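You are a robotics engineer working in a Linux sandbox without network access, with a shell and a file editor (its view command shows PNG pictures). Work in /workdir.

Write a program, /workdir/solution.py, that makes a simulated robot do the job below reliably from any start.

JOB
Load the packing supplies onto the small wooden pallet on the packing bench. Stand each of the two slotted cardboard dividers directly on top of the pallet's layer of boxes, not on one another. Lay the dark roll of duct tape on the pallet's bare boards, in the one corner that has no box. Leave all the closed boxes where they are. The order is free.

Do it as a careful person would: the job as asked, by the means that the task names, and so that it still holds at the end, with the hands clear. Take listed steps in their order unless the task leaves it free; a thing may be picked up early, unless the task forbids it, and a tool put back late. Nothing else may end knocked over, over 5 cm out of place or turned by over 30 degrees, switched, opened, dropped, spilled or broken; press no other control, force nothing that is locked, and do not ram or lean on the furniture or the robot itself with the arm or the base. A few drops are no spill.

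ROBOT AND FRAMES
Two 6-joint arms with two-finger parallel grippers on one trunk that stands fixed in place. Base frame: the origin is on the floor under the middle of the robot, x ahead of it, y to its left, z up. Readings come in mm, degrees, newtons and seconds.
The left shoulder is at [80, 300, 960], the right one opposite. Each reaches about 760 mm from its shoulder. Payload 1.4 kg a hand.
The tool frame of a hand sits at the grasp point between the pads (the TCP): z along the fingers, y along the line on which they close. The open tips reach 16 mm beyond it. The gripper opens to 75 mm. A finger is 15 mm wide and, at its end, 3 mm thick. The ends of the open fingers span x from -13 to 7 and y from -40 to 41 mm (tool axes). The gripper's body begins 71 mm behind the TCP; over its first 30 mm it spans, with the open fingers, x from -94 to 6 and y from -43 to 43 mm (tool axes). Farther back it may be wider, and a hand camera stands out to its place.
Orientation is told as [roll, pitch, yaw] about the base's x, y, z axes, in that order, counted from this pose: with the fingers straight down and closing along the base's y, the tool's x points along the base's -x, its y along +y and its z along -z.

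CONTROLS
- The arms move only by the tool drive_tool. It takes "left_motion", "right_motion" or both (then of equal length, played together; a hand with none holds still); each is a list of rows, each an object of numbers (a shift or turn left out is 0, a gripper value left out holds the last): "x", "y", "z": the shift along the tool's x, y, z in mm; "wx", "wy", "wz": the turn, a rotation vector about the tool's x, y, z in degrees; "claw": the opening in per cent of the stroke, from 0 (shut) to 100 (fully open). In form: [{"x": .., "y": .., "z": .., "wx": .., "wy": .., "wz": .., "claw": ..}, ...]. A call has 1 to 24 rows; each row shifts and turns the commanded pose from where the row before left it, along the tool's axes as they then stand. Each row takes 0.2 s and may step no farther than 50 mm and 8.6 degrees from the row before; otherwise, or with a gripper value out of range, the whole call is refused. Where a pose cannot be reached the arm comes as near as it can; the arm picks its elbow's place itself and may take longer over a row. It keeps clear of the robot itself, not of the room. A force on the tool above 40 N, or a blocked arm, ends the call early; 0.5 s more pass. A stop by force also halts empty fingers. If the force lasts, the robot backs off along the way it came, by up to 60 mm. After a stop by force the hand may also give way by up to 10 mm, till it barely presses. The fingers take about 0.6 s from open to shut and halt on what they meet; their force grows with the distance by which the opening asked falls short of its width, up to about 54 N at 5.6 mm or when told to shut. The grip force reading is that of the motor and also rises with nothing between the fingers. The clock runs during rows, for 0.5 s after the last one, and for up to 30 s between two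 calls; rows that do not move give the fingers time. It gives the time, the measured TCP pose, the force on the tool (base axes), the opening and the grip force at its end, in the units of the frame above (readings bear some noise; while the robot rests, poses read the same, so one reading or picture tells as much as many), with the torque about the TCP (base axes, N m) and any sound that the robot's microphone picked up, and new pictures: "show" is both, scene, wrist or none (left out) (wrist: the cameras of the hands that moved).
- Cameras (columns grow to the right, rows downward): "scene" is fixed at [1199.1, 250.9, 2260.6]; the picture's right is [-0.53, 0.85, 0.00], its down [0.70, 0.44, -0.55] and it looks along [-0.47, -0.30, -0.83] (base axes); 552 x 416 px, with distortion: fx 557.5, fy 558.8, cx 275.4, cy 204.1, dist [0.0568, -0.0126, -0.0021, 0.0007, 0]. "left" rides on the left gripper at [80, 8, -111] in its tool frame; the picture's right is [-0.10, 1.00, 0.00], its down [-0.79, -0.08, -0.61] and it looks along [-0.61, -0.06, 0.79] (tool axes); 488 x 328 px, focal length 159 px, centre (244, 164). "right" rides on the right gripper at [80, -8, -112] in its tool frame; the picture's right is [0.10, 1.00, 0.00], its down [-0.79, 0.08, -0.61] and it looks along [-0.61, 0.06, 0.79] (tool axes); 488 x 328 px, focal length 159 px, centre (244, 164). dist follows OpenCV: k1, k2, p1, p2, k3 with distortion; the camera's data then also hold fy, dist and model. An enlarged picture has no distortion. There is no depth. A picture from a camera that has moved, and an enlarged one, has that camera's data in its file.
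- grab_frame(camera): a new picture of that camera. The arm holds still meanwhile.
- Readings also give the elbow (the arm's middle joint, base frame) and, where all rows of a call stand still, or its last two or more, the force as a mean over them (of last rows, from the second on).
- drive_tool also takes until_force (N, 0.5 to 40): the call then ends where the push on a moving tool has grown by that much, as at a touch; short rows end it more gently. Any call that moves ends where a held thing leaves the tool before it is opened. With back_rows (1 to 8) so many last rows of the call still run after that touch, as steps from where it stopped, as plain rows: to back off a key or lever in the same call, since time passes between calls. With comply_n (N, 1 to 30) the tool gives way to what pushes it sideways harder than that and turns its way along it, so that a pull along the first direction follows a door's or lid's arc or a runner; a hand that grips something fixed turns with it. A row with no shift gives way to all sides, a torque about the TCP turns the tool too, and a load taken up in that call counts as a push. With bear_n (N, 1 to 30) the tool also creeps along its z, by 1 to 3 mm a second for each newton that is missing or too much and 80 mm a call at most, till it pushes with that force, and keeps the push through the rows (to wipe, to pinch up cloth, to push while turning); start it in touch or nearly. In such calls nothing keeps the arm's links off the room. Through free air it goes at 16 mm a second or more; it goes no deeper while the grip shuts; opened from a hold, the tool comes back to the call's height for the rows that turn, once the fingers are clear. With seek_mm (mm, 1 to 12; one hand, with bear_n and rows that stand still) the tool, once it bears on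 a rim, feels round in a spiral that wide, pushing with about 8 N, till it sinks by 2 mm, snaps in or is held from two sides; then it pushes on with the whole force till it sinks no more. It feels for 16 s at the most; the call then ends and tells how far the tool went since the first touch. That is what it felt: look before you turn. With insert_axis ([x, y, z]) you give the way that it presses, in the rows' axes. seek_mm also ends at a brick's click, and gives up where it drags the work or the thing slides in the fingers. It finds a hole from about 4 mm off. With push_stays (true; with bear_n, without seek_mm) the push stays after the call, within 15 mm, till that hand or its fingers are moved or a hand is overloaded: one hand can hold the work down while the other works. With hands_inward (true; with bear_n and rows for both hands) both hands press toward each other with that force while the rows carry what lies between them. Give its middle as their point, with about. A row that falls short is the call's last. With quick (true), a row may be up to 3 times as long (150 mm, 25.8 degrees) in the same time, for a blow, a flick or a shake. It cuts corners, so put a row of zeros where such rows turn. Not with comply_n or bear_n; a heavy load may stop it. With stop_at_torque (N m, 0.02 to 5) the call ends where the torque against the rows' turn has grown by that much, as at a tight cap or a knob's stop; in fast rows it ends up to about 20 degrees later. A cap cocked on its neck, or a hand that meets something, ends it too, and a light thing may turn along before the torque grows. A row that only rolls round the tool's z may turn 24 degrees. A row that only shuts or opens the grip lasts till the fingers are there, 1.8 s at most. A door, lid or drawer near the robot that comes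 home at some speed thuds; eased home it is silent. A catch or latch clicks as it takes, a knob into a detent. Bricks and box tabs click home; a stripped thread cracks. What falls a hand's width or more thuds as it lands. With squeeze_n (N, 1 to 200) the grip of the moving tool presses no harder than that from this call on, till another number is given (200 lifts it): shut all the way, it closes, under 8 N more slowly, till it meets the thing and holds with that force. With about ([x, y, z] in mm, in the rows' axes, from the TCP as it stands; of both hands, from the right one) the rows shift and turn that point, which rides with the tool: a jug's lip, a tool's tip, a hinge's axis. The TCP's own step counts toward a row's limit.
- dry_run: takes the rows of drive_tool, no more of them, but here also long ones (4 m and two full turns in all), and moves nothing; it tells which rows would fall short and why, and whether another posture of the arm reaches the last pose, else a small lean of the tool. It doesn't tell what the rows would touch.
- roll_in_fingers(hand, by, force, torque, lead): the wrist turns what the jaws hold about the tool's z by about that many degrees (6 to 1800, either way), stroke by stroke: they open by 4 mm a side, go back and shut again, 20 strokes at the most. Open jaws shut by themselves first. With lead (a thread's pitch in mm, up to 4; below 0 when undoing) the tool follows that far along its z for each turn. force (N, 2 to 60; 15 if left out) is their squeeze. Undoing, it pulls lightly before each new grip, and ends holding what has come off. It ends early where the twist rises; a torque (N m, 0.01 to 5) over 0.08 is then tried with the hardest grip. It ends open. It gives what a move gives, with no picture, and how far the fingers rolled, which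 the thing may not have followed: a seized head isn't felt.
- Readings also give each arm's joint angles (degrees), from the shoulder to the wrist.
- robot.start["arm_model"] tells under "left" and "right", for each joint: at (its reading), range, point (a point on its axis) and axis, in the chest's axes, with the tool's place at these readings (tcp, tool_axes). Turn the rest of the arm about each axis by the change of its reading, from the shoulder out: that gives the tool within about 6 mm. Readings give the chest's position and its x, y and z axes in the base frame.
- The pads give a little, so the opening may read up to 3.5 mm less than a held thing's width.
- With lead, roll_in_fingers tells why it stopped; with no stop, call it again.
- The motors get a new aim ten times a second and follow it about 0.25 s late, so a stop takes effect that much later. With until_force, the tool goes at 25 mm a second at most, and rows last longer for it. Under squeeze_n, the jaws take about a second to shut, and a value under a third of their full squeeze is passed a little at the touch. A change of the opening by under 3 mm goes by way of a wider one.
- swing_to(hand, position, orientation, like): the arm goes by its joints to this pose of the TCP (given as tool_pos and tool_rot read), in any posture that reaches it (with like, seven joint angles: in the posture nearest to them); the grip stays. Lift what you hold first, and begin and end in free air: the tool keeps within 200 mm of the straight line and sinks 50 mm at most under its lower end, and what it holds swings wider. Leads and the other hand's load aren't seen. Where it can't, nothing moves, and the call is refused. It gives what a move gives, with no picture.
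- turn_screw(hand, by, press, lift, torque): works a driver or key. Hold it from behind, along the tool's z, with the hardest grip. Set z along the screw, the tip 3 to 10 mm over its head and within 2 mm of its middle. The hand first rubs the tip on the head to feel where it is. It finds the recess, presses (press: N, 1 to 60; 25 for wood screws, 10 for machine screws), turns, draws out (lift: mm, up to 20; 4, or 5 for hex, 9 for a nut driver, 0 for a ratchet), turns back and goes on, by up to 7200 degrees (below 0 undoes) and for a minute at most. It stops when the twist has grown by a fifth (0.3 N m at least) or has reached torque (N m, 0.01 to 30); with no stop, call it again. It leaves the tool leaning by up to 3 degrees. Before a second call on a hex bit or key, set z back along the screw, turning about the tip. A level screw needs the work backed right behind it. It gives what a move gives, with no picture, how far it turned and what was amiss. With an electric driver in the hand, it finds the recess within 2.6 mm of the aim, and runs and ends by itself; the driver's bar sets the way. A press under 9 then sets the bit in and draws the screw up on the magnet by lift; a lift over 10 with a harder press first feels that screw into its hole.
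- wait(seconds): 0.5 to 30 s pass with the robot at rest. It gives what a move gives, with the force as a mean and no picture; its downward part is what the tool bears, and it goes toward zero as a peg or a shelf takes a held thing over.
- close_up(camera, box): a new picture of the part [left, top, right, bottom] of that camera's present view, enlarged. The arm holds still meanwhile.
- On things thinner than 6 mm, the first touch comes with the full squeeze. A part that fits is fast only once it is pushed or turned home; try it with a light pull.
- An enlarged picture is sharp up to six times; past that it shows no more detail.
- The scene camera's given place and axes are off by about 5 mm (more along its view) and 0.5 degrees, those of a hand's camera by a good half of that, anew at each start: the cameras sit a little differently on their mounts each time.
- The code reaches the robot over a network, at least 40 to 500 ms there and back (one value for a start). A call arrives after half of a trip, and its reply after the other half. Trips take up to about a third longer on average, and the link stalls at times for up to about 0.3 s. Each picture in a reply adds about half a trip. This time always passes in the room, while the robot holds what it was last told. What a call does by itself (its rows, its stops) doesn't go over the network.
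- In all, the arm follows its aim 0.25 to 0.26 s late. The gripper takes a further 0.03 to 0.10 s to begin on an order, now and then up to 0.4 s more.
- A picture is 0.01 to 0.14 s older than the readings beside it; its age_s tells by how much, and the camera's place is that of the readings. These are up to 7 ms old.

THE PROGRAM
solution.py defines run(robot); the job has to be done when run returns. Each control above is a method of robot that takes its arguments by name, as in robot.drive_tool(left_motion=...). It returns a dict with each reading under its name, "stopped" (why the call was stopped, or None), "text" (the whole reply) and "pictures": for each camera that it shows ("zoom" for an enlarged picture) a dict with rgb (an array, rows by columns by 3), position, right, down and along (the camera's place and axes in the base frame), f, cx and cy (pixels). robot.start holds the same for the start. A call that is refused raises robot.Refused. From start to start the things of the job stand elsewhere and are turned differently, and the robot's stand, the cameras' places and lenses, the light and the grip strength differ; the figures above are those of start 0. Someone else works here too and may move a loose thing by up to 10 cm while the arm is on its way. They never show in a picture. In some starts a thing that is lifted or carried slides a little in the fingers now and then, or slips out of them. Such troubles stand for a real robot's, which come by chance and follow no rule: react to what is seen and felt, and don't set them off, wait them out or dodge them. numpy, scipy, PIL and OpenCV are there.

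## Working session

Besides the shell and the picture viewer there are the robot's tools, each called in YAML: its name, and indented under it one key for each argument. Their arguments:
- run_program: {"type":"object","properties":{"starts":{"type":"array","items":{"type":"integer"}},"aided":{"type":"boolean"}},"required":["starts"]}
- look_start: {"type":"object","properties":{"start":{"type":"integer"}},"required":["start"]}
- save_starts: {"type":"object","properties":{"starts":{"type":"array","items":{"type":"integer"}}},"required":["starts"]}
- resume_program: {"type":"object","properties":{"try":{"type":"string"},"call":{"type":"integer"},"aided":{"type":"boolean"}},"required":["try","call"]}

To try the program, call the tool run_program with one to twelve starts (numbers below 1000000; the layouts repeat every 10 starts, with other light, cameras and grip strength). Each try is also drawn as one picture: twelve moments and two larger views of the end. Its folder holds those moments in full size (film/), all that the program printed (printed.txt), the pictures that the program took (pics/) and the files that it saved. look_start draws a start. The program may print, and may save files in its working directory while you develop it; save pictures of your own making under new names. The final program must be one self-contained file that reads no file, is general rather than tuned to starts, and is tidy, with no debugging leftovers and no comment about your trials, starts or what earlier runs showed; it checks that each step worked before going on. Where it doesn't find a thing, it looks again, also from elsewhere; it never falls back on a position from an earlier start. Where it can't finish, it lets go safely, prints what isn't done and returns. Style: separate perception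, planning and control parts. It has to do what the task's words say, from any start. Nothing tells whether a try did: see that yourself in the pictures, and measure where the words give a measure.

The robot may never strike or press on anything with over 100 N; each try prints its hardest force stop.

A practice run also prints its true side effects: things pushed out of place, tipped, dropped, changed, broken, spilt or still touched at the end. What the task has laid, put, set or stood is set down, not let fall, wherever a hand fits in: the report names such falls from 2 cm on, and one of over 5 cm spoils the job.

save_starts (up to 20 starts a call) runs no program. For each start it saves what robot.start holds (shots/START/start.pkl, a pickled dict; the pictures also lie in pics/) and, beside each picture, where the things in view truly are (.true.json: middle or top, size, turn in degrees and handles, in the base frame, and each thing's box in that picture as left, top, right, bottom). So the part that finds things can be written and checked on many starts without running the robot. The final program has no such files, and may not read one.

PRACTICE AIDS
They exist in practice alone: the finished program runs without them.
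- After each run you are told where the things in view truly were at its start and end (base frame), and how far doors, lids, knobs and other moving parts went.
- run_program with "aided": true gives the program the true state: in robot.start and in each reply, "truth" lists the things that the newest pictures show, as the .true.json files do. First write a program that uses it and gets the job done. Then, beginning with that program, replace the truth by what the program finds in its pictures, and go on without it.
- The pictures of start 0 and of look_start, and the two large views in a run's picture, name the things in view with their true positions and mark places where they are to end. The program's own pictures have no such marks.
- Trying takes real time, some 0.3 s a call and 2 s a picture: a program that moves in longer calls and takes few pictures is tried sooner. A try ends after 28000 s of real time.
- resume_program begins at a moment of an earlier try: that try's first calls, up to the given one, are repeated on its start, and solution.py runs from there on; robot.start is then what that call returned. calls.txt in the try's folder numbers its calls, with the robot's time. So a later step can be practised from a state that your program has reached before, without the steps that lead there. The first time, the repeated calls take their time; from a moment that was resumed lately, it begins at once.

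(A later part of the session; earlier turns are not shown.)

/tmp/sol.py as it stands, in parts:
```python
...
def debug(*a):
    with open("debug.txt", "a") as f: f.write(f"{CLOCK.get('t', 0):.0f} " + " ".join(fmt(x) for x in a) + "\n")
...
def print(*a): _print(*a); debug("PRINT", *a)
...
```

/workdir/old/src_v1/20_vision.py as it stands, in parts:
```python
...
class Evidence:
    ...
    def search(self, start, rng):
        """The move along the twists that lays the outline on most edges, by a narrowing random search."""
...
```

run_program:
  starts: [0,2]
  aided: true

```text
start 0: the program ran to its end; ended at 438 s after 354 calls; force stops 0; side effects: none; picture: runs/016_start0/film.png
truly, at the start (base frame, mm): small cardboard divider middle [520.0, 180.0, 1085.0], turned -90.0 degrees; pallet stack top [610.0, -300.0, 1070.0], turned -90.0 degrees; small cardboard divider middle [520.0, 179.0, 935.0], turned -90.0 degrees; duct tape middle [730.0, 151.0, 994.0], turned -3.0 degrees; free pallet corner top [475.0, -100.0, 960.0], turned -90.0 degrees; cardboard box middle [476.0, -498.0, 1015.0], turned -90.0 degrees; cardboard box middle [476.0, -300.0, 1015.0], turned -90.0 degrees; cardboard box middle [610.0, -498.0, 1015.0], turned -90.0 degrees; cardboard box middle [610.0, -300.0, 1015.0], turned -91.0 degrees; small wooden pallet middle [610.0, -300.0, 910.0], turned -90.0 degrees
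truly, at the end (base frame, mm): small cardboard divider middle [614.0, -436.0, 1145.0], turned -90.0 degrees; small cardboard divider middle [664.0, -157.0, 1145.0], turned -90.0 degrees; duct tape middle [477.0, -99.0, 984.0], turned -59.0 degrees; free pallet corner top [475.0, -100.0, 960.0], turned -90.0 degrees; cardboard box middle [476.0, -498.0, 1015.0], turned -90.0 degrees; cardboard box middle [476.0, -300.0, 1015.0], turned -90.0 degrees; cardboard box middle [610.0, -498.0, 1015.0], turned -90.0 degrees
Setback: the left hand was stopped: stopped in row 9 (left hand): the held thing left the tool; the commanded pose is now the measured one.
Done: both dividers stand on the boxes and the tape lies in the free corner.

start 2: the program ran to its end; ended at 324 s after 257 calls; force stops 0; side effects: none; picture: runs/016_start2/film.png
truly, at the start (base frame, mm): small cardboard divider middle [520.0, 230.0, 1085.0], turned -90.0 degrees; pallet stack top [610.0, -250.0, 1070.0], turned -90.0 degrees; small cardboard divider middle [520.0, 229.0, 935.0], turned -90.0 degrees; duct tape middle [743.0, 231.0, 994.0], turned 18.0 degrees; free pallet corner top [475.0, -50.0, 960.0], turned -90.0 degrees; cardboard box middle [476.0, -448.0, 1015.0], turned -90.0 degrees; cardboard box middle [476.0, -250.0, 1015.0], turned -90.0 degrees; cardboard box middle [610.0, -448.0, 1015.0], turned -90.0 degrees; cardboard box middle [610.0, -250.0, 1015.0], turned -91.0 degrees; small wooden pallet middle [610.0, -250.0, 910.0], turned -90.0 degrees; cardboard box middle [730.0, 230.0, 915.0], turned -90.0 degrees
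truly, at the end (base frame, mm): small cardboard divider middle [616.0, -385.0, 1145.0], turned -90.0 degrees; small cardboard divider middle [674.0, -138.0, 1145.0], turned -75.0 degrees; duct tape middle [480.0, -46.0, 984.0], turned -24.0 degrees; free pallet corner top [475.0, -50.0, 960.0], turned -90.0 degrees; cardboard box middle [476.0, -448.0, 1015.0], turned -90.0 degrees; cardboard box middle [476.0, -250.0, 1015.0], turned -90.0 degrees; cardboard box middle [610.0, -448.0, 1015.0], turned -90.0 degrees
truly, parts that move: right case flap turns from 0 (shut) to 165 (open) degrees: 125 at the start, 125 to 125 on the way, 125 at the end
Done: both dividers stand on the boxes and the tape lies in the free corner.
```

```bash
cd /workdir && for s in 0 2; do echo == $s; grep -v "^[0-9]* \(measure\|rough\|learn\|new way\|pallet\)" runs/016_start$s/debug.txt | grep -v "sight.*\(layer\|divider\)" | cut -c1-170; done
```

```text
== 0
0 route right [ 247. -494. 1114.] [ 259. -537. 1240.]
4 route left [ 282.  368. 1091.] [ 252.  444. 1152.] [ 259.  538. 1240.]
10 route right [ 350. -292. 1280.]
21 route right [ 259. -537. 1240.]
27 route left [ 258.   88. 1280.]
31 route left [ 259.  538. 1240.]
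38 survey divider True [ 526.1  185.  1008.1] -0; divider True [526.1 185.  858.1] -0; tape True [734.5 155.5 964.3] -0;
38 plan divider [ 526.1  185.  1008.1] right [-29. -41. 120.] pitch 90.00 [ 614.4 -435.1 1064.9] -0.07
51 route right [ 332. -352. 1238.] [ 359.  144. 1158.]
59 plan divider [ 525.1  184.5 1007.8] right [-29. -41. 120.] pitch 85.00 [ 614.4 -435.1 1064.9] -0.07
62 route right [ 358.  143. 1158.]
76 grip miss [-1.5  1.6 -2.5] [0.2 0.7 0.8] thing [ 525.4  184.  1007.4]
76 TRUE ([520.0, 180.0, 1085.0], -90.0, 0) ([520.0, 179.0, 935.0], -90.0, 0)
80 grip 0.80 53.50
87 held 0.80 1.51 [-30.  -41.1 117.6] pitch 83.77 swing 0
87 route right [ 522.  131. 1194.] [ 552.    2. 1247.] [ 609. -372. 1250.] [ 584. -476. 1229.]
100 provoked 6 0.80 53.90
100 TRUE ([584.0, -438.0, 1208.0], -90.0, 1) ([520.0, 180.0, 935.0], -90.0, 0)
102 provoked 3 0.80 54.10
102 TRUE ([584.0, -438.0, 1208.0], -90.0, 1) ([520.0, 180.0, 935.0], -90.0, 0)
105 provoked 2 0.80 53.70
105 TRUE ([584.0, -438.0, 1209.0], -90.0, 1) ([520.0, 180.0, 935.0], -90.0, 0)
107 held 0.80 0.02 [-29.6 -40.8 117.7] pitch 83.79 swing 0
107 hover [-29.    0.8  62.1] 1.16
114 held 0.80 0.08 [-29.6 -40.9 117.6] pitch 83.64 swing 0
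114 hover [ 0.5 -1.6 34.7] 0.08
118 held 0.80 2.12 [-29.6 -40.8 117.8] pitch 83.57 swing 0
118 hover [-4.  -1.8 23.3] 2.14
128 down True [ 2.2 -0.5 -0.8]
128 TRUE ([613.0, -436.0, 1146.0], -90.0, 1) ([520.0, 180.0, 935.0], -90.0, 0)
133 route right [ 259. -537. 1240.]
136 survey divider True [ 617.  -433.1 1063.4] 0; divider True [525.2 185.1 858.4] 0; tape True [734.5 155.5 964.2] 0;
136 plan divider [525.2 185.1 858.4] right [-29. -41. 120.] pitch 80.00 [ 674.7 -155.2 1064.9] -0.07
140 route right [ 360. -285. 1177.] [ 360.  144. 1010.]
149 plan divider [522.6 182.7 857.8] right [-29. -41. 120.] pitch 80.00 [ 674.7 -155.2 1064.9] -0.07
152 route right [ 357.  142. 1009.]
164 grip miss [-1.5  2.4 -0.2] [ 0.5 -0.5  0.2] thing [523.7 182.9 859.3]
164 TRUE ([613.0, -436.0, 1145.0], -90.0, 0) ([520.0, 180.0, 935.0], -90.0, 0)
168 grip 0.80 53.40
175 held 0.80 1.45 [-28.6 -40.6 121.4] pitch 79.50 swing 0
175 route right [ 497.  114. 1113.] [ 479.   57. 1198.] [ 521.   11. 1246.] [ 566.  -83. 1258.] [ 646. -196. 1232.]
187 provoked 3 0.80 53.90
187 TRUE ([613.0, -436.0, 1145.0], -90.0, 0) ([635.0, -157.0, 1196.0], -90.0, 7)
190 provoked 1 0.80 54.10
190 TRUE ([613.0, -436.0, 1145.0], -90.0, 0) ([635.0, -156.0, 1196.0], -90.0, 7)
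192 held 0.80 5.67 [-29.3 -40.6 129.2] pitch 84.82 swing 0
192 hover [-45.4   3.5  51. ] 7.13
199 held 0.80 0.46 [-29.1 -40.8 129.1] pitch 84.51 swing 0
199 hover [ 0.   1.1 36.9] 0.28
203 held 0.80 0.46 [-29.2 -40.9 128.6] pitch 84.84 swing 0
203 hover [ 1.5 -2.5 22.6] 0.45
217 down True [5.7 2.2 0.6]
217 TRUE ([614.0, -436.0, 1145.0], -90.0, 0) ([674.0, -160.0, 1146.0], -90.0, 2)
222 route right [ 457. -307. 1213.] [ 259. -537. 1240.]
228 survey divider True [ 616.7 -433.1 1062.9] 0; divider True [ 680.7 -153.5 1055.9] -0; tape True [734.5 155.5 964.2] 0;
228 plan divider [ 680.7 -153.5 1055.9] right [-29. -41. 120.] pitch 80.00 [ 674.7 -155.2 1064.9] -0.07
232 route right [ 514. -230. 1191.]
237 plan divider [ 680.1 -153.4 1055.4] right [-29.  41. 120.] pitch 85.00 [ 674.7 -155.2 1064.9] -0.07
240 route right [ 513. -151. 1211.]
252 grip miss [-0.2  2.1  0.1] [ 0.2 -0.1  0.1] thing [ 679.6 -154.2 1055.4]
252 TRUE ([614.0, -436.0, 1145.0], -90.0, 0) ([675.0, -178.0, 1132.0], -90.0, 15)
256 grip 0.80 53.50
258 held 0.80 14.46 [-28.7  41.8 121.2] pitch 85.08 swing 0
258 route right [ 646. -113. 1232.]
262 held 0.80 2.83 [-28.9  41.9 123.1] pitch 86.93 swing 0
262 hover [-5.9 -4.1 35.6] 3.09
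262 held 0.80 3.06 [-28.9  42.  123.1] pitch 86.99 swing 0
262 hover [-5.8 -4.1 35.6] 3.07
268 held 0.80 0.34 [-30.4  42.4 121.9] pitch 87.13 swing 0
268 hover [ 2.8 -0.9 22.5] 0.38
279 down True [-3.9  1.4  2.2]
279 TRUE ([614.0, -436.0, 1145.0], -90.0, 0) ([668.0, -158.0, 1146.0], -90.0, 2)
284 route right [ 440. -227. 1194.] [ 259. -537. 1240.]
291 survey divider True [ 616.7 -433.  1062.9] 0; divider True [ 669.1 -152.7 1065.4] -0; tape True [734.5 155.5 964.2] 0;
291 plan tape [734.5 155.5 964.2] left [-12.5 -43.   45.9] pitch 68.00 [476.8 -90.  954.9] -25.07
295 route left [ 370.  448. 1223.] [ 651.  138. 1105.]
302 sight 51 tape <[737.2 154.  969.8] yaw -0.4 tilt 0.3 s 0.94 n 67> moved [ 2.7 -1.5  5.7] tcp in thing [-86.  -15.7 135.9]
302 plan tape [738.  154.4 967.2] left [-12.  -43.1  46.6] pitch 70.00 [476.8 -90.  954.9] -30.07
304 route left [ 656.  137. 1109.]
305 sight 52 tape <[738.  154.6 968. ] yaw -0.2 tilt 0.2 s 0.93 n 64> moved [0.  0.2 0.8] tcp in thing [-81.  -17.3 142.4]
311 sight 53 tape <[737.1 154.2 967.9] yaw -0.4 tilt 0.5 s 0.97 n 26> moved [-1.  -0.3  0.5] tcp in thing [-30.1 -36.9  84. ]
315 sight 54 tape <[737.9 154.1 968.3] yaw -0.2 tilt 0.3 s 0.97 n 30> moved [-0.7 -0.2  0.2] tcp in thing [-11.7 -43.4  67.4]
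320 sight 55 tape <[739.2 157.4 969. ] yaw 0.2 tilt 0.1 s 0.95 n 30> moved [0.6 3.2 0.7] tcp in thing [-11.1 -47.3  43.9]
324 sight 56 tape <[737.6 152.6 968. ] yaw -0.4 tilt 0.3 s 0.92 n 30> moved [-0.4 -2.1 -0.1] tcp in thing [-10.6 -43.1  45.5]
324 grip miss [ 1.3 -0.  -1.1] [-0.7  0.8 -1.2] thing [737.9 154.5 968. ]
324 TRUE ([730.0, 151.0, 994.0], -3.0, 0)
327 grip 21.30 54.50
334 sight 57 tape <[743.9 155.8 994.8] yaw -4.8 tilt 3.0 s 0.89 n 30> moved [17.4 -4.5 -2.4] tcp in thing [-21.3 -42.2  47.6]
334 held 20.80 2.97 [-21.3 -42.2  47.6] pitch 66.23 swing 0
334 route left [ 474.   63. 1032.] [ 415.  -17. 1042.] [ 435. -112. 1067.]
338 PRINT Setback: the left hand was stopped: stopped in row 9 (left hand): the held thing left the tool; the commanded pose is now the measured one.
338 TRUE ([695.0, 116.0, 994.0], -23.0, 0)
342 route left [ 498.  208. 1211.] [ 259.  538. 1240.]
349 survey divider True [ 616.7 -433.  1062.9] 0; divider True [ 669.  -152.8 1065.4] -0; tape True [698.9 120.1 963.9] -0;
349 plan tape [698.9 120.1 963.9] left [-16.2 -41.9  44.3] pitch 62.00 [476.8 -90.  954.9] -25.07
359 route left [ 326.  470. 1234.] [ 614.  108. 1103.]
366 sight 64 tape <[703.9 117.4 965.6] yaw -0.4 tilt 0.1 s 0.96 n 73> moved [ 5.  -2.8  1.7] tcp in thing [-87.   -4.9 135.6]
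366 plan tape [702.8 118.7 966. ] left [-15.7 -42.   44.8] pitch 64.00 [476.8 -90.  954.9] -25.07
369 route left [ 618.  107. 1106.]
370 sight 65 tape <[702.4 119.3 967.3] yaw -0.1 tilt 0.2 s 0.95 n 69> moved [-0.4  0.7  1.3] tcp in thing [-84.3 -13.3 137.7]
375 sight 66 tape <[702.  117.7 966.5] yaw -0.2 tilt 0.1 s 0.95 n 29> moved [-0.8 -1.   0.1] tcp in thing [-33.9 -33.8  83.3]
380 sight 67 tape <[701.8 118.9 966.3] yaw -0.2 tilt 0.3 s 0.95 n 29> moved [-0.5  0.1  0.1] tcp in thing [-15.4 -41.9  69.5]
386 sight 68 tape <[702.5 121.8 966.6] yaw 0.1 tilt 0.5 s 0.91 n 32> moved [0.5 3.  0.4] tcp in thing [-18.5 -44.7  45.6]
386 grip miss [-2.8 -2.7  0.8] [0.7 0.5 0. ] thing [703.1 118.9 967. ]
386 TRUE ([695.0, 116.0, 994.0], -23.0, 0)
389 grip 20.80 53.90
396 sight 69 tape <[706.3 120.  989.8] yaw -4.1 tilt 1.6 s 0.91 n 31> moved [ 9.2 -4.7  0.8] tcp in thing [-23.6 -41.5  46.2]
396 held 20.50 1.60 [-23.6 -41.5  46.2] pitch 61.74 swing 0
396 route left [ 478.   65. 1021.] [ 415.  -16. 1060.] [ 436. -114. 1066.]
404 sight 70 tape <[ 478.   -93.8 1019.2] yaw -30.2 tilt 3.4 s 0.76 n 31> moved [ 0.3 -3.2 -0.8] tcp in thing [-23.  -40.3  47.3]
404 held 19.80 3.37 [-23.  -40.3  47.3] pitch 58.45 swing 0
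404 hover [-1.3  3.  60. ] 2.37
407 sight 72 tape <[ 477.6  -90.1 1009.8] yaw -29.9 tilt 0.5 s 0.75 n 31> moved [ 0.1  0.4 -0.2] tcp in thing [-22.9 -40.7  47.6]
407 held 19.80 0.46 [-22.9 -40.7  47.6] pitch 58.41 swing 0
407 hover [ 0.7 -0.  55. ] 0.57
413 sight 74 tape <[476.9 -90.7 987.7] yaw -30.2 tilt 0.4 s 0.69 n 31> moved [-0.7 -0.3  0.2] tcp in thing [-22.5 -40.1  47.6]
413 held 19.80 0.42 [-22.5 -40.1  47.6] pitch 58.53 swing 0
413 hover [ 0.4 -0.7 32.7] 0.48
423 down True [ 3.8 -3.7  1.4]
423 TRUE ([477.0, -99.0, 986.0], -59.0, 2)
428 route left [ 387.  139. 1144.] [ 259.  538. 1240.]
436 survey divider True [ 616.8 -433.  1062.9] 0; divider True [ 669.  -152.8 1065.4] -0; tape True [480.3 -94.5 953.7] -30;
436 PRINT Done: both dividers stand on the boxes and the tape lies in the free corner.
== 2
0 route right [ 250. -498. 1129.] [ 259. -537. 1240.]
4 route left [ 282.  369. 1090.] [ 252.  444. 1151.] [ 259.  537. 1240.]
9 route right [ 348. -267. 1280.]
21 route right [ 259. -537. 1240.]
26 route left [ 264.   94. 1280.]
31 route left [ 259.  537. 1240.]
38 survey divider True [ 517.1  235.7 1007.2] -0; divider True [517.1 235.7 857.2] -0; tape True [739.5 235.7 965.3] 0;
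38 plan divider [ 517.1  235.7 1007.2] right [-40. -41. 118.] pitch 95.00 [ 605.1 -384.1 1066.7] -0.21
49 route right [ 322. -303. 1249.] [ 350.  195. 1155.]
57 plan divider [ 513.8  233.1 1006.2] right [-29. -41. 120.] pitch 95.00 [ 605.1 -384.1 1066.7] -0.21
60 route right [ 347.  192. 1156.]
72 grip miss [-1.2  3.   2.2] [ 0.1 -0.4  0.7] thing [ 513.5  231.8 1005.4]
72 TRUE ([520.0, 230.0, 1085.0], -90.0, 0) ([520.0, 229.0, 935.0], -90.0, 0)
76 grip 0.60 53.70
83 held 0.60 0.80 [-29.9 -41.1 124.5] pitch 95.57 swing 0.57
83 route right [ 512.  168. 1202.] [ 547.  102. 1242.] [ 605.  -57. 1283.] [ 576. -425. 1238.]
96 provoked 6 0.60 54.30
96 TRUE ([592.0, -380.0, 1220.0], -90.0, 1) ([520.0, 230.0, 935.0], -90.0, 0)
98 provoked 3 0.60 54.30
98 TRUE ([592.0, -380.0, 1220.0], -90.0, 1) ([520.0, 230.0, 935.0], -90.0, 0)
100 provoked 2 0.60 53.70
100 TRUE ([592.0, -380.0, 1220.0], -90.0, 1) ([520.0, 230.0, 935.0], -90.0, 0)
102 held 0.60 0.52 [-30.  -41.2 124.7] pitch 95.20 swing 0.20
102 hover [-21.4   7.3  70.1] 1.08
109 held 0.60 0.44 [-29.9 -41.  124.7] pitch 95.07 swing 0.07
109 hover [ 0.3 -2.1 36.5] 0.43
113 held 0.60 3.37 [-30.3 -41.4 124.8] pitch 95.27 swing 0.27
113 hover [-6.7  0.6 23.4] 3.34
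124 down True [ 1.6 -0.8 -3. ]
124 TRUE ([615.0, -385.0, 1146.0], -90.0, 1) ([520.0, 230.0, 935.0], -90.0, 0)
130 route right [ 430. -457. 1209.] [ 259. -537. 1240.]
134 survey divider True [ 609.6 -382.8 1063. ] 0; divider True [516.5 236.1 858.2] -0; tape True [739.5 235.7 965.3] -0;
134 plan divider [516.5 236.1 858.2] right [-29. -41. 120.] pitch 80.00 [ 666.2 -104.3 1066.7] -0.21
138 route right [ 344. -306. 1188.] [ 351.  196. 1010.]
147 plan divider [512.  232.5 856.2] right [-29. -41. 120.] pitch 80.00 [ 666.2 -104.3 1066.7] -0.21
151 route right [ 346.  194. 1008.]
163 grip miss [-2.2  2.1 -0.5] [0.7 0.3 0.4] thing [512.7 231.5 857.4]
163 TRUE ([617.0, -385.0, 1145.0], -90.0, 0) ([520.0, 230.0, 935.0], -90.0, 0)
167 grip 0.60 53.90
173 held 0.60 1.54 [-30.1 -41.  122.2] pitch 78.82 swing 0
173 held 0.60 1.51 [-28.8 -41.1 122.8] pitch 78.80 swing 0
173 held 0.60 1.55 [-30.1 -40.8 122.3] pitch 78.74 swing 0
173 route right [ 484.   63. 1202.] [ 525.   26. 1231.] [ 647. -181. 1235.]
197 provoked 3 0.60 53.80
197 TRUE ([617.0, -385.0, 1145.0], -90.0, 0) ([639.0, -133.0, 1210.0], -75.0, 3)
199 provoked 1 0.60 54.10
199 TRUE ([617.0, -385.0, 1145.0], -90.0, 0) ([639.0, -132.0, 1210.0], -75.0, 3)
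201 held 0.60 0.24 [-30.1 -41.2 122.2] pitch 78.64 swing 0
201 hover [-34.9   8.7  63.1] 2.26
208 held 0.60 0.15 [-29.8 -41.5 122.3] pitch 78.63 swing 0
208 hover [-1.7  0.1 38.8] 0.09
214 held 0.60 0.65 [-29.7 -41.6 122.3] pitch 78.50 swing 0
214 hover [ 2.   1.1 22.7] 0.57
225 down True [ 3.2  2.1 -1.1]
225 TRUE ([616.0, -385.0, 1145.0], -90.0, 0) ([674.0, -138.0, 1146.0], -75.0, 1)
231 route right [ 454. -306. 1197.] [ 259. -537. 1240.]
236 survey divider True [ 609.5 -382.8 1063.1] 0; divider True [ 669.6 -133.1 1065.7] 15; tape True [739.5 235.7 965.5] -0;
236 plan tape [739.5 235.7 965.5] left [ -7.4 -44.1  45.9] pitch 68.00 [468.4 -38.6 956.7] -30.21
240 route left [ 420.  425. 1205.] [ 659.  209. 1106.]
247 sight 38 tape <[748.2 224.2 971.4] yaw -1.9 tilt 0.3 s 0.88 n 69> moved [  8.7 -11.5   5.9] tcp in thing [-87.5 -19.6 137.5]
247 plan tape [747.1 233.5 969.8] left [ -6.7 -44.2  46.6] pitch 70.00 [468.4 -38.6 956.7] -30.21
250 route left [ 668.  207. 1112.]
250 sight 39 tape <[746.9 232.8 970.1] yaw -0.6 tilt 0.4 s 0.90 n 65> moved [-0.2 -0.7  0.3] tcp in thing [-78.9 -25.8 142. ]
256 sight 40 tape <[746.8 232.5 972.6] yaw -0.8 tilt 0.9 s 0.95 n 30> moved [-0.6 -0.9  2.4] tcp in thing [-25.8 -40.4  79.7]
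260 sight 41 tape <[749.2 233.4 972.7] yaw -0.6 tilt 0.4 s 0.97 n 30> moved [0.  0.3 0.7] tcp in thing [ -6.8 -44.6  67. ]
264 sight 42 tape <[749.2 235.2 973.1] yaw -0.3 tilt 0.1 s 0.95 n 30> moved [-0.  2.  1.] tcp in thing [ -6.8 -48.2  44.1]
267 sight 43 tape <[748.7 233.3 971.8] yaw -0.6 tilt 0.4 s 0.89 n 30> moved [ 0.2 -0.1 -0. ] tcp in thing [ -5.  -44.3  45.5]
267 grip miss [ 1.7 -0.1 -1. ] [-0.2  0.8 -0.5] thing [748.5 233.4 971.7]
267 TRUE ([743.0, 231.0, 994.0], 18.0, 0)
270 grip 21.60 54.10
276 sight 44 tape <[747.9 235.7 997.5] yaw -3.6 tilt 3.1 s 0.91 n 31> moved [11.8 -0.3 -3.8] tcp in thing [-12.2 -47.   47. ]
276 held 21.00 3.08 [-12.2 -47.   47. ] pitch 67.01 swing 0
276 route left [ 480.  111. 1027.] [ 421.   35. 1061.] [ 431.  -70. 1069.]
285 sight 45 tape <[ 468.9  -40.1 1021.2] yaw -35.2 tilt 0.5 s 0.84 n 31> moved [ 0.6 -0.4 -0. ] tcp in thing [-12.3 -47.1  47.1]
285 held 21.00 0.50 [-12.3 -47.1  47.1] pitch 66.72 swing 0
285 hover [-9.  -0.7 57.2] 0.62
290 sight 47 tape <[ 465.4  -37.6 1012.9] yaw -35.5 tilt 0.8 s 0.83 n 31> moved [-0.7 -0.4 -0.1] tcp in thing [-12.1 -46.4  47. ]
290 held 21.00 0.79 [-12.1 -46.4  47. ] pitch 66.83 swing 0
290 hover [-3.3  0.8 56. ] 0.60
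296 sight 49 tape <[468.6 -39.1 986.5] yaw -35.3 tilt 0.4 s 0.81 n 31> moved [ 0.7 -0.3 -0.4] tcp in thing [-12.3 -46.7  47.2]
296 held 20.80 0.35 [-12.3 -46.7  47.2] pitch 66.05 swing 0
296 hover [ 0.3 -0.7 30. ] 0.40
310 down True [ 5.  -3.9  1.1]
310 TRUE ([480.0, -46.0, 986.0], -24.0, 2)
315 route left [ 259.  537. 1240.]
323 survey divider True [ 609.3 -383.1 1062.7] 0; divider True [ 669.6 -133.1 1065.7] 15; tape True [474.6 -41.8 954.2] -35;
323 PRINT Done: both dividers stand on the boxes and the tape lies in the free corner.
```

```bash
cd /workdir && cat > dev/slides.py <<'E'
import sys,glob,re
import numpy as np
for f in sorted(sum((glob.glob(f'/workdir/runs/{a}*/debug.txt') for a in sys.argv[1:]),[])):
    out=[]; cur=None; kind=None
    for l in open(f):
        m=re.match(r'\d+ plan (\w+) .*pitch ([\d.]+)',l)
        if m: kind,p0=m[1],float(m[2])
        m=re.search(r'tcp in thing \[(.*)\]',l)
        if m: last=[float(x) for x in m[1].split()]
        m=re.match(r'(\d+) grip ([\d.]+) ',l)
        if m: cur=[f"{kind[0]}{p0:.0f} w{float(m[2]):.0f}"]; out.append(cur); prev=(last[2],p0); t0=int(m[1])
        m=re.match(r'(\d+) held ([\d.]+) [\d.]+ \[(.*)\] pitch ([\d.]+)',l)
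        if m:
            z,p=float(m[3].split()[2]),float(m[4])
            if abs(z-prev[0])>3.5 or abs(p-prev[1])>5: cur.append(f"@{int(m[1])-t0} dz{z-prev[0]:+.0f} dp{p-prev[1]:+.0f}")
            prev=(z,p)
        if 'PRINT Setback' in l and cur is not None and ('left the tool' in l or 'slipped' in l or 'missed' in l): cur.append(f"@{int(l.split()[0])-t0} LOST")
    print(f.split('/')[3],' | '.join(' '.join(c) for c in out))
E
python3 dev/slides.py 011 012 014 015 016; grep -l "op 1\.[5-9]\|op 2\.[0-9] " runs/01[1-6]*/moves.txt
```

```text
011_start1 d95 w1 | d80 w1 | t62 w21 | t64 w17 | t38 w20
011_start13 d95 w1 | d80 w1 | t64 w23
011_start20 d85 w1 | d75 w1 | t66 w23
011_start21 d95 w1 | d80 w1 | t62 w23
011_start22 d95 w1 | d80 w1 | t66 w23
011_start23 d95 w1 | d80 w1 | t64 w22
011_start24 d80 w1 | d65 w1 | t52 w21
011_start25 d95 w1 | d80 w1 | t78 w20
011_start26 d95 w1 | d80 w1 | t64 w23
011_start27 d95 w1 | d80 w1 | t62 w21
011_start28 d80 w1 | d70 w1 | t54 w22
011_start29 d95 w1 | d80 w1 | t62 w22
012_start1 d95 w1 | d75 w1 | t62 w19
012_start26 d95 w1 @3 LOST | d90 w1 | d90 w1 | d85 w1 | t66 w22 | d75 w1
012_start30 d85 w1 | d75 w1 | t70 w24
012_start31 d95 w1 | d75 w1 | d75 w1 | t62 w22
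012_start32 d95 w1 | d80 w1 | t68 w23
012_start33 d95 w1 | d75 w1 | d75 w1 | t64 w21
012_start34 d80 w1 | d75 w1 | t52 w21
012_start35 d95 w1 | d90 w1 | t78 w22
012_start36 d95 w1 | d75 w1 | t64 w23
012_start37 d95 w1 | d75 w1 | t64 w23
012_start38 d80 w1 | d75 w1 | t54 w21
012_start39 d95 w1 | d75 w1 | t62 w23
014_start26 d95 w1 | d75 w1 | t64 w22
014_start31 d95 w1 @5 dz-4 dp+3 @13 dz+11 dp+4 | d75 w1 @14 dz+8 dp+4 | t62 w22
014_start40 d85 w1 | d75 w1 | t70 w22 @6 dz+2 dp-6
014_start41 d95 w1 | d75 w1 | t62 w21
014_start42 d95 w1 @15 dz+5 dp+11 | d80 w1 | t68 w21
014_start43 d95 w1 | d75 w1 | t64 w23
014_start44 d80 w1 | d80 w1 | t52 w21
014_start45 d95 w1 | d90 w1 | t76 w22
014_start46 d95 w1 | d80 w1 | t64 w22
014_start47 d95 w1 | d80 w1 @6 dz+4 dp-1 | t64 w22
014_start48 d80 w1 | d75 w1 | d75 w1 | t54 w20
014_start49 d95 w1 | d75 w1 @14 dz+2 dp+10 @24 dz-10 dp+0 | t64 w24
015_start15 d95 w1 | d90 w1 | t70 w0 | t72 w23 @16 dz+3 dp-7
015_start5 d95 w1 | d80 w1 | t70 w0 | t72 w23
015_start55 d95 w1 | d80 w1 @6 dz+5 dp+5 | d85 w1 | t70 w0 | t70 w24 @8 LOST | t66 w23
016_start0 d85 w1 | d80 w1 @24 dz+8 dp+5 | d85 w1 | t70 w21 @11 LOST | t64 w21
016_start2 d95 w1 | d80 w1 | t70 w22
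runs/012_start26/moves.txt
```

```bash
cd /workdir && sed -n 150,168p runs/015_start55/calls.txt | cut -c1-150; grep "learn right" runs/015_start55/debug.txt | sed -n 9,14p; cat runs/011_start1/printed.txt; awk '$1>196 && $1<216' runs/011_start1/moves.txt | cut -c1-140; grep -n "" runs/011_start1/calls.txt | sed -n '186,200p' | cut -c1-120
```

```text
150 248.4 s grab_frame
151 254.5 s drive_tool
152 255.8 s drive_tool
153 258.3 s drive_tool
154 259.7 s wait
155 260.1 s grab_frame
156 261.1 s grab_frame
157 261.7 s close_up
158 263.7 s drive_tool
159 265.8 s drive_tool
160 267.6 s drive_tool
161 269.4 s drive_tool
162 269.9 s close_up
163 271.3 s drive_tool
164 272.8 s drive_tool
165 274.1 s drive_tool
166 275.4 s drive_tool
167 276.9 s drive_tool
168 278.4 s drive_tool
180 learn right [ -0.6  -0.5   0.3 -14.2   9.9  -0.6] 1.65 [ 0.9 -1.9  2.1 -3.7 -0.4 -2.2]
185 learn right [-0.1 -0.3  0.2 -2.6  2.5 -1. ] 0.46 [ 1.2 -1.7  2.2 -4.2 -0.7 -2.5]
190 learn right [ 0.1 -0.1 -0.2  0.3 -1.8 -0.7] 0.28 [ 1.2 -1.7  2.3 -4.4 -0.9 -2.4]
197 learn right [ 0.3 -0.3 -0.2 -1.5 -1.5 -1.4] 0.54 [ 1.2 -1.7  2.5 -4.9 -1.3 -2.2]
316 learn right [-0.8 -0.1  0.1 -2.1  3.8  0.1] 0.67 [ 1.5 -1.6  2.2 -4.3 -1.2 -2.7]
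321 learn right [-0.4  0.2  0.1 -0.2 -0.7  0.9] 0.40 [ 1.5 -1.8  2.1 -3.6 -1.2 -2.7]
the tape slipped out
the left hand was stopped: stopped in row 23 (left hand): the held thing left the tool; the commanded pose is now the measured one
196.2 left n3 true [ 667.   233.5 1083.7] aim [ 668.7  229.7 1075. ] op 58.0 F [5.6, -0.1, 3.9] q [5.33, 34.32, 57.51, 21.22, 84.62, -3.93] 
197.6 left n3 true [ 690.   228.6 1070.5] aim [ 692.   223.4 1068.3] op 58.0 F [-13.0, 1.0, -5.3] q [5.58, 38.09, 56.72, 15.39, 84.57, -3.97
198.9 left n3 true [ 710.3  219.6 1056.3] aim [ 712.9  216.3 1055.5] op 58.0 F [-6.7, 2.2, -1.3] q [6.26, 41.97, 55.58, 10.08, 84.86, -3.92]
201.7 left n3 true [ 723.6  218.6 1052.1] aim [ 723.2  215.3 1045. ] op 58.0 F [-10.2, 0.6, -3.2] q [6.1, 45.67, 50.19, 11.64, 84.34, -3.6] 
202.9 left n3 true [ 732.6  216.6 1042.6] aim [ 733.   212.8 1036.7] op 58.0 F [-8.6, 2.2, -2.2] q [6.26, 49.22, 45.56, 13.32, 84.62, -3.58]
205.6 left n2 true [ 727.9  217.5 1036. ] aim [ 727.2  216.  1034.5] op 58.0 F [2.1, -1.3, -0.3] q [6.18, 49.19, 45.46, 15.28, 84.33, -3.78]
206.8 left n3 true [ 723.9  217.5 1029.7] aim [ 722.6  215.4 1028.6] op 58.0 F [-4.6, 0.6, -0.9] q [6.28, 49.2, 45.49, 16.95, 84.58, -3.76] 
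208.0 left n3 true [ 718.7  220.8 1023.4] aim [ 718.3  219.9 1021.7] op 58.0 F [2.5, -1.2, 1.3] q [6.08, 49.13, 45.41, 19.21, 84.63, -4.11] 
209.2 left n3 true [ 713.5  220.6 1015.9] aim [ 713.2  217.3 1016.8] op 58.0 F [-2.7, 0.8, -2.0] q [6.36, 49.17, 45.46, 21.18, 85.51, -4.19]
212.1 left n1 true [ 711.6  220.4 1015.5] aim [ 713.1  216.9 1016.9] op 21.1 F [-7.8, 1.6, 0.6] q [6.45, 49.16, 45.16, 22.07, 85.84, -4.24] 
213.3 left n3 true [ 714.5  221.2 1016.8] aim [ 721.7  218.3 1029. ] op 21.0 F [-6.0, 0.0, 0.3] q [6.28, 49.22, 45.41, 20.89, 85.63, -3.84] 
214.8 left n4 true [ 733.8  216.8 1047.6] aim [ 733.9  215.9 1046.1] op 0.0 F [2.9, -1.4, 0.7] q [6.09, 49.69, 43.86, 14.04, 84.06, -3.8] le
186:186 251.5 s close_up
187:187 252.8 s drive_tool
188:188 254.1 s drive_tool
189:189 255.3 s drive_tool
190:190 256.6 s drive_tool
191:191 257.4 s drive_tool
192:192 258.7 s drive_tool
193:193 259.9 s drive_tool
194:194 261.0 s wait
195:195 261.2 s grab_frame
196:196 267.9 s drive_tool
197:197 268.1 s close_up
198:198 269.4 s drive_tool
199:199 270.9 s drive_tool
200:200 272.1 s drive_tool
```

```bash
cd /workdir && ls && wc -l src/*.py && cat dev/build.sh && cat src/00*.py src/10_geometry.py
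```

```text
__pycache__
debug.txt
dev
old
pics
runs
shots
solution.py
src
start0
  149 src/10_geometry.py
  383 src/20_vision.py
  236 src/30_world.py
  215 src/40_arm.py
  267 src/50_plan.py
  161 src/60_control.py
  240 src/70_job.py
   57 src/85_debug.py
    2 src/90_run.py
 1710 total
cd /workdir; cat src/[0-9]*.py > solution.py; python3 -m py_compile solution.py
"""Load a small pallet: two dividers onto its layer of boxes, a roll of tape into its free corner.

The file has four parts: perception (where things and hands are), planning (grips, places and
paths), control (moving one hand) and the job itself. Lengths are in mm, angles in degrees.
"""
import heapq
from dataclasses import dataclass
from itertools import permutations, product

import cv2
import numpy as np
from scipy.spatial.transform import Rotation

# Sizes of the things
BOX = np.array([128.0, 190.0, 110.0])
BOX_PITCH = np.array([134.0, 198.0])
PALLET = np.array([400.0, 600.0, 100.0])
DIVIDER = np.array([164.0, 246.0, 150.0])
CROSS_PANEL_Y, PANEL_THICKNESS = 41.0, 2.0
TAPE_RADIUS, CORE_RADIUS, HOLE_RADIUS, TAPE_HEIGHT = 57.5, 41.0, 38.0, 48.0

X, Y, Z = np.eye(3)
FINGERS_DOWN = np.diag([-1.0, 1.0, -1.0])


# ======================================================================================
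# Geometry
# ======================================================================================

def unit(v):
    return v / np.maximum(np.linalg.norm(v, axis=-1, keepdims=True), 1e-9)


def turn(vector):
    """Matrix of a rotation vector, or of each of many."""
    return Rotation.from_rotvec(vector, degrees=True).as_matrix()


def turn_vector(matrix):
    return Rotation.from_matrix(matrix).as_rotvec(degrees=True)


def wrap(angle, period=360.0):
    return (angle + period / 2) % period - period / 2


def bearing(v):
    return np.degrees(np.arctan2(v[..., 1], v[..., 0]))


@dataclass
class Pose:
    """A frame: its origin p and its axes as the columns of R."""
    p: np.ndarray
    R: np.ndarray

    @staticmethod
    def upright(p, yaw=0.0):
        return Pose(np.array(p, float), turn(yaw * Z))

    def __call__(self, points):
        return np.asarray(points, float) @ self.R.T + self.p

    def __matmul__(self, other):
        return Pose(self(other.p), self.R @ other.R)

    def local(self, points):
        return (np.asarray(points, float) - self.p) @ self.R

    def inverse(self):
        return Pose(-self.p @ self.R, self.R.T)

    def shifted(self, shift):
        return Pose(self.p + shift, self.R)

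    def turned(self, vector, about):
        spin = turn(vector)
        return Pose(about + spin @ (self.p - about), spin @ self.R)

    def distance_to(self, other):
        return np.linalg.norm(other.p - self.p)

    def angle_to(self, other):
        return np.linalg.norm(turn_vector(self.R.T @ other.R))

    def twist_to(self, other, pivot):
        """The turn about a pivot and the shift that take this frame to another."""
        return np.concatenate([turn_vector(other.R @ self.R.T), other(self.local(pivot)) - pivot])

    @property
    def yaw(self):
        return bearing(self.R[:, 0])

    @property
    def tilt(self):
        return np.degrees(np.arccos(np.clip(self.R[2, 2], -1, 1)))


ORIGIN = Pose.upright([0, 0, 0])


def swung(held, angle):
    """A thing's pose in the tool frame after it has swung down about the line on which the fingers close."""
    return held.turned(angle * Y, ORIGIN.p)


@dataclass
class Block:
    """A cuboid about the origin of its pose."""
    pose: Pose
    half: np.ndarray

    def distance(self, points):
        beyond = np.abs(self.pose.local(points)) - self.half
        return np.linalg.norm(np.maximum(beyond, 0), axis=-1) + np.minimum(beyond.max(-1), 0)

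    def hides(self, points, eye, skip=3.0):
        """Which points it hides from the eye; the first `skip` mm from a point don't count."""
        start = self.pose.local(points)
        way = self.pose.local(eye) - start
        length = np.linalg.norm(way, axis=-1)
        way = np.where(np.abs(way) < 1e-6, 1e-6, way) / length[:, None]
        a, b = (-self.half - start) / way, (self.half - start) / way
        enter, leave = np.minimum(a, b).max(-1), np.maximum(a, b).min(-1)
        return np.maximum(enter, skip) < np.minimum(leave, length)


def block(frame, low, high):
    """The cuboid between two corners that are given in a frame."""
    low, high = np.array(low, float), np.array(high, float)
    return Block(Pose(frame((low + high) / 2), frame.R), np.abs(high - low) / 2)


@dataclass
class Balls:
    """A body made of spheres."""
    centres: np.ndarray
    radii: np.ndarray

    def distance(self, points):
        return (np.linalg.norm(points[..., None, :] - self.centres, axis=-1) - self.radii).min(-1)

    def hides(self, points, eye):
        way = unit(eye - points)
        offset = self.centres - points[:, None]
        along = np.clip(np.einsum("pbk,pk->pb", offset, way), 0, np.linalg.norm(eye - points, axis=1)[:, None])
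        return (np.linalg.norm(offset - along[..., None] * way[:, None], axis=-1) < self.radii).any(1)

cat: 'src/00*.py': No such file or directory
```

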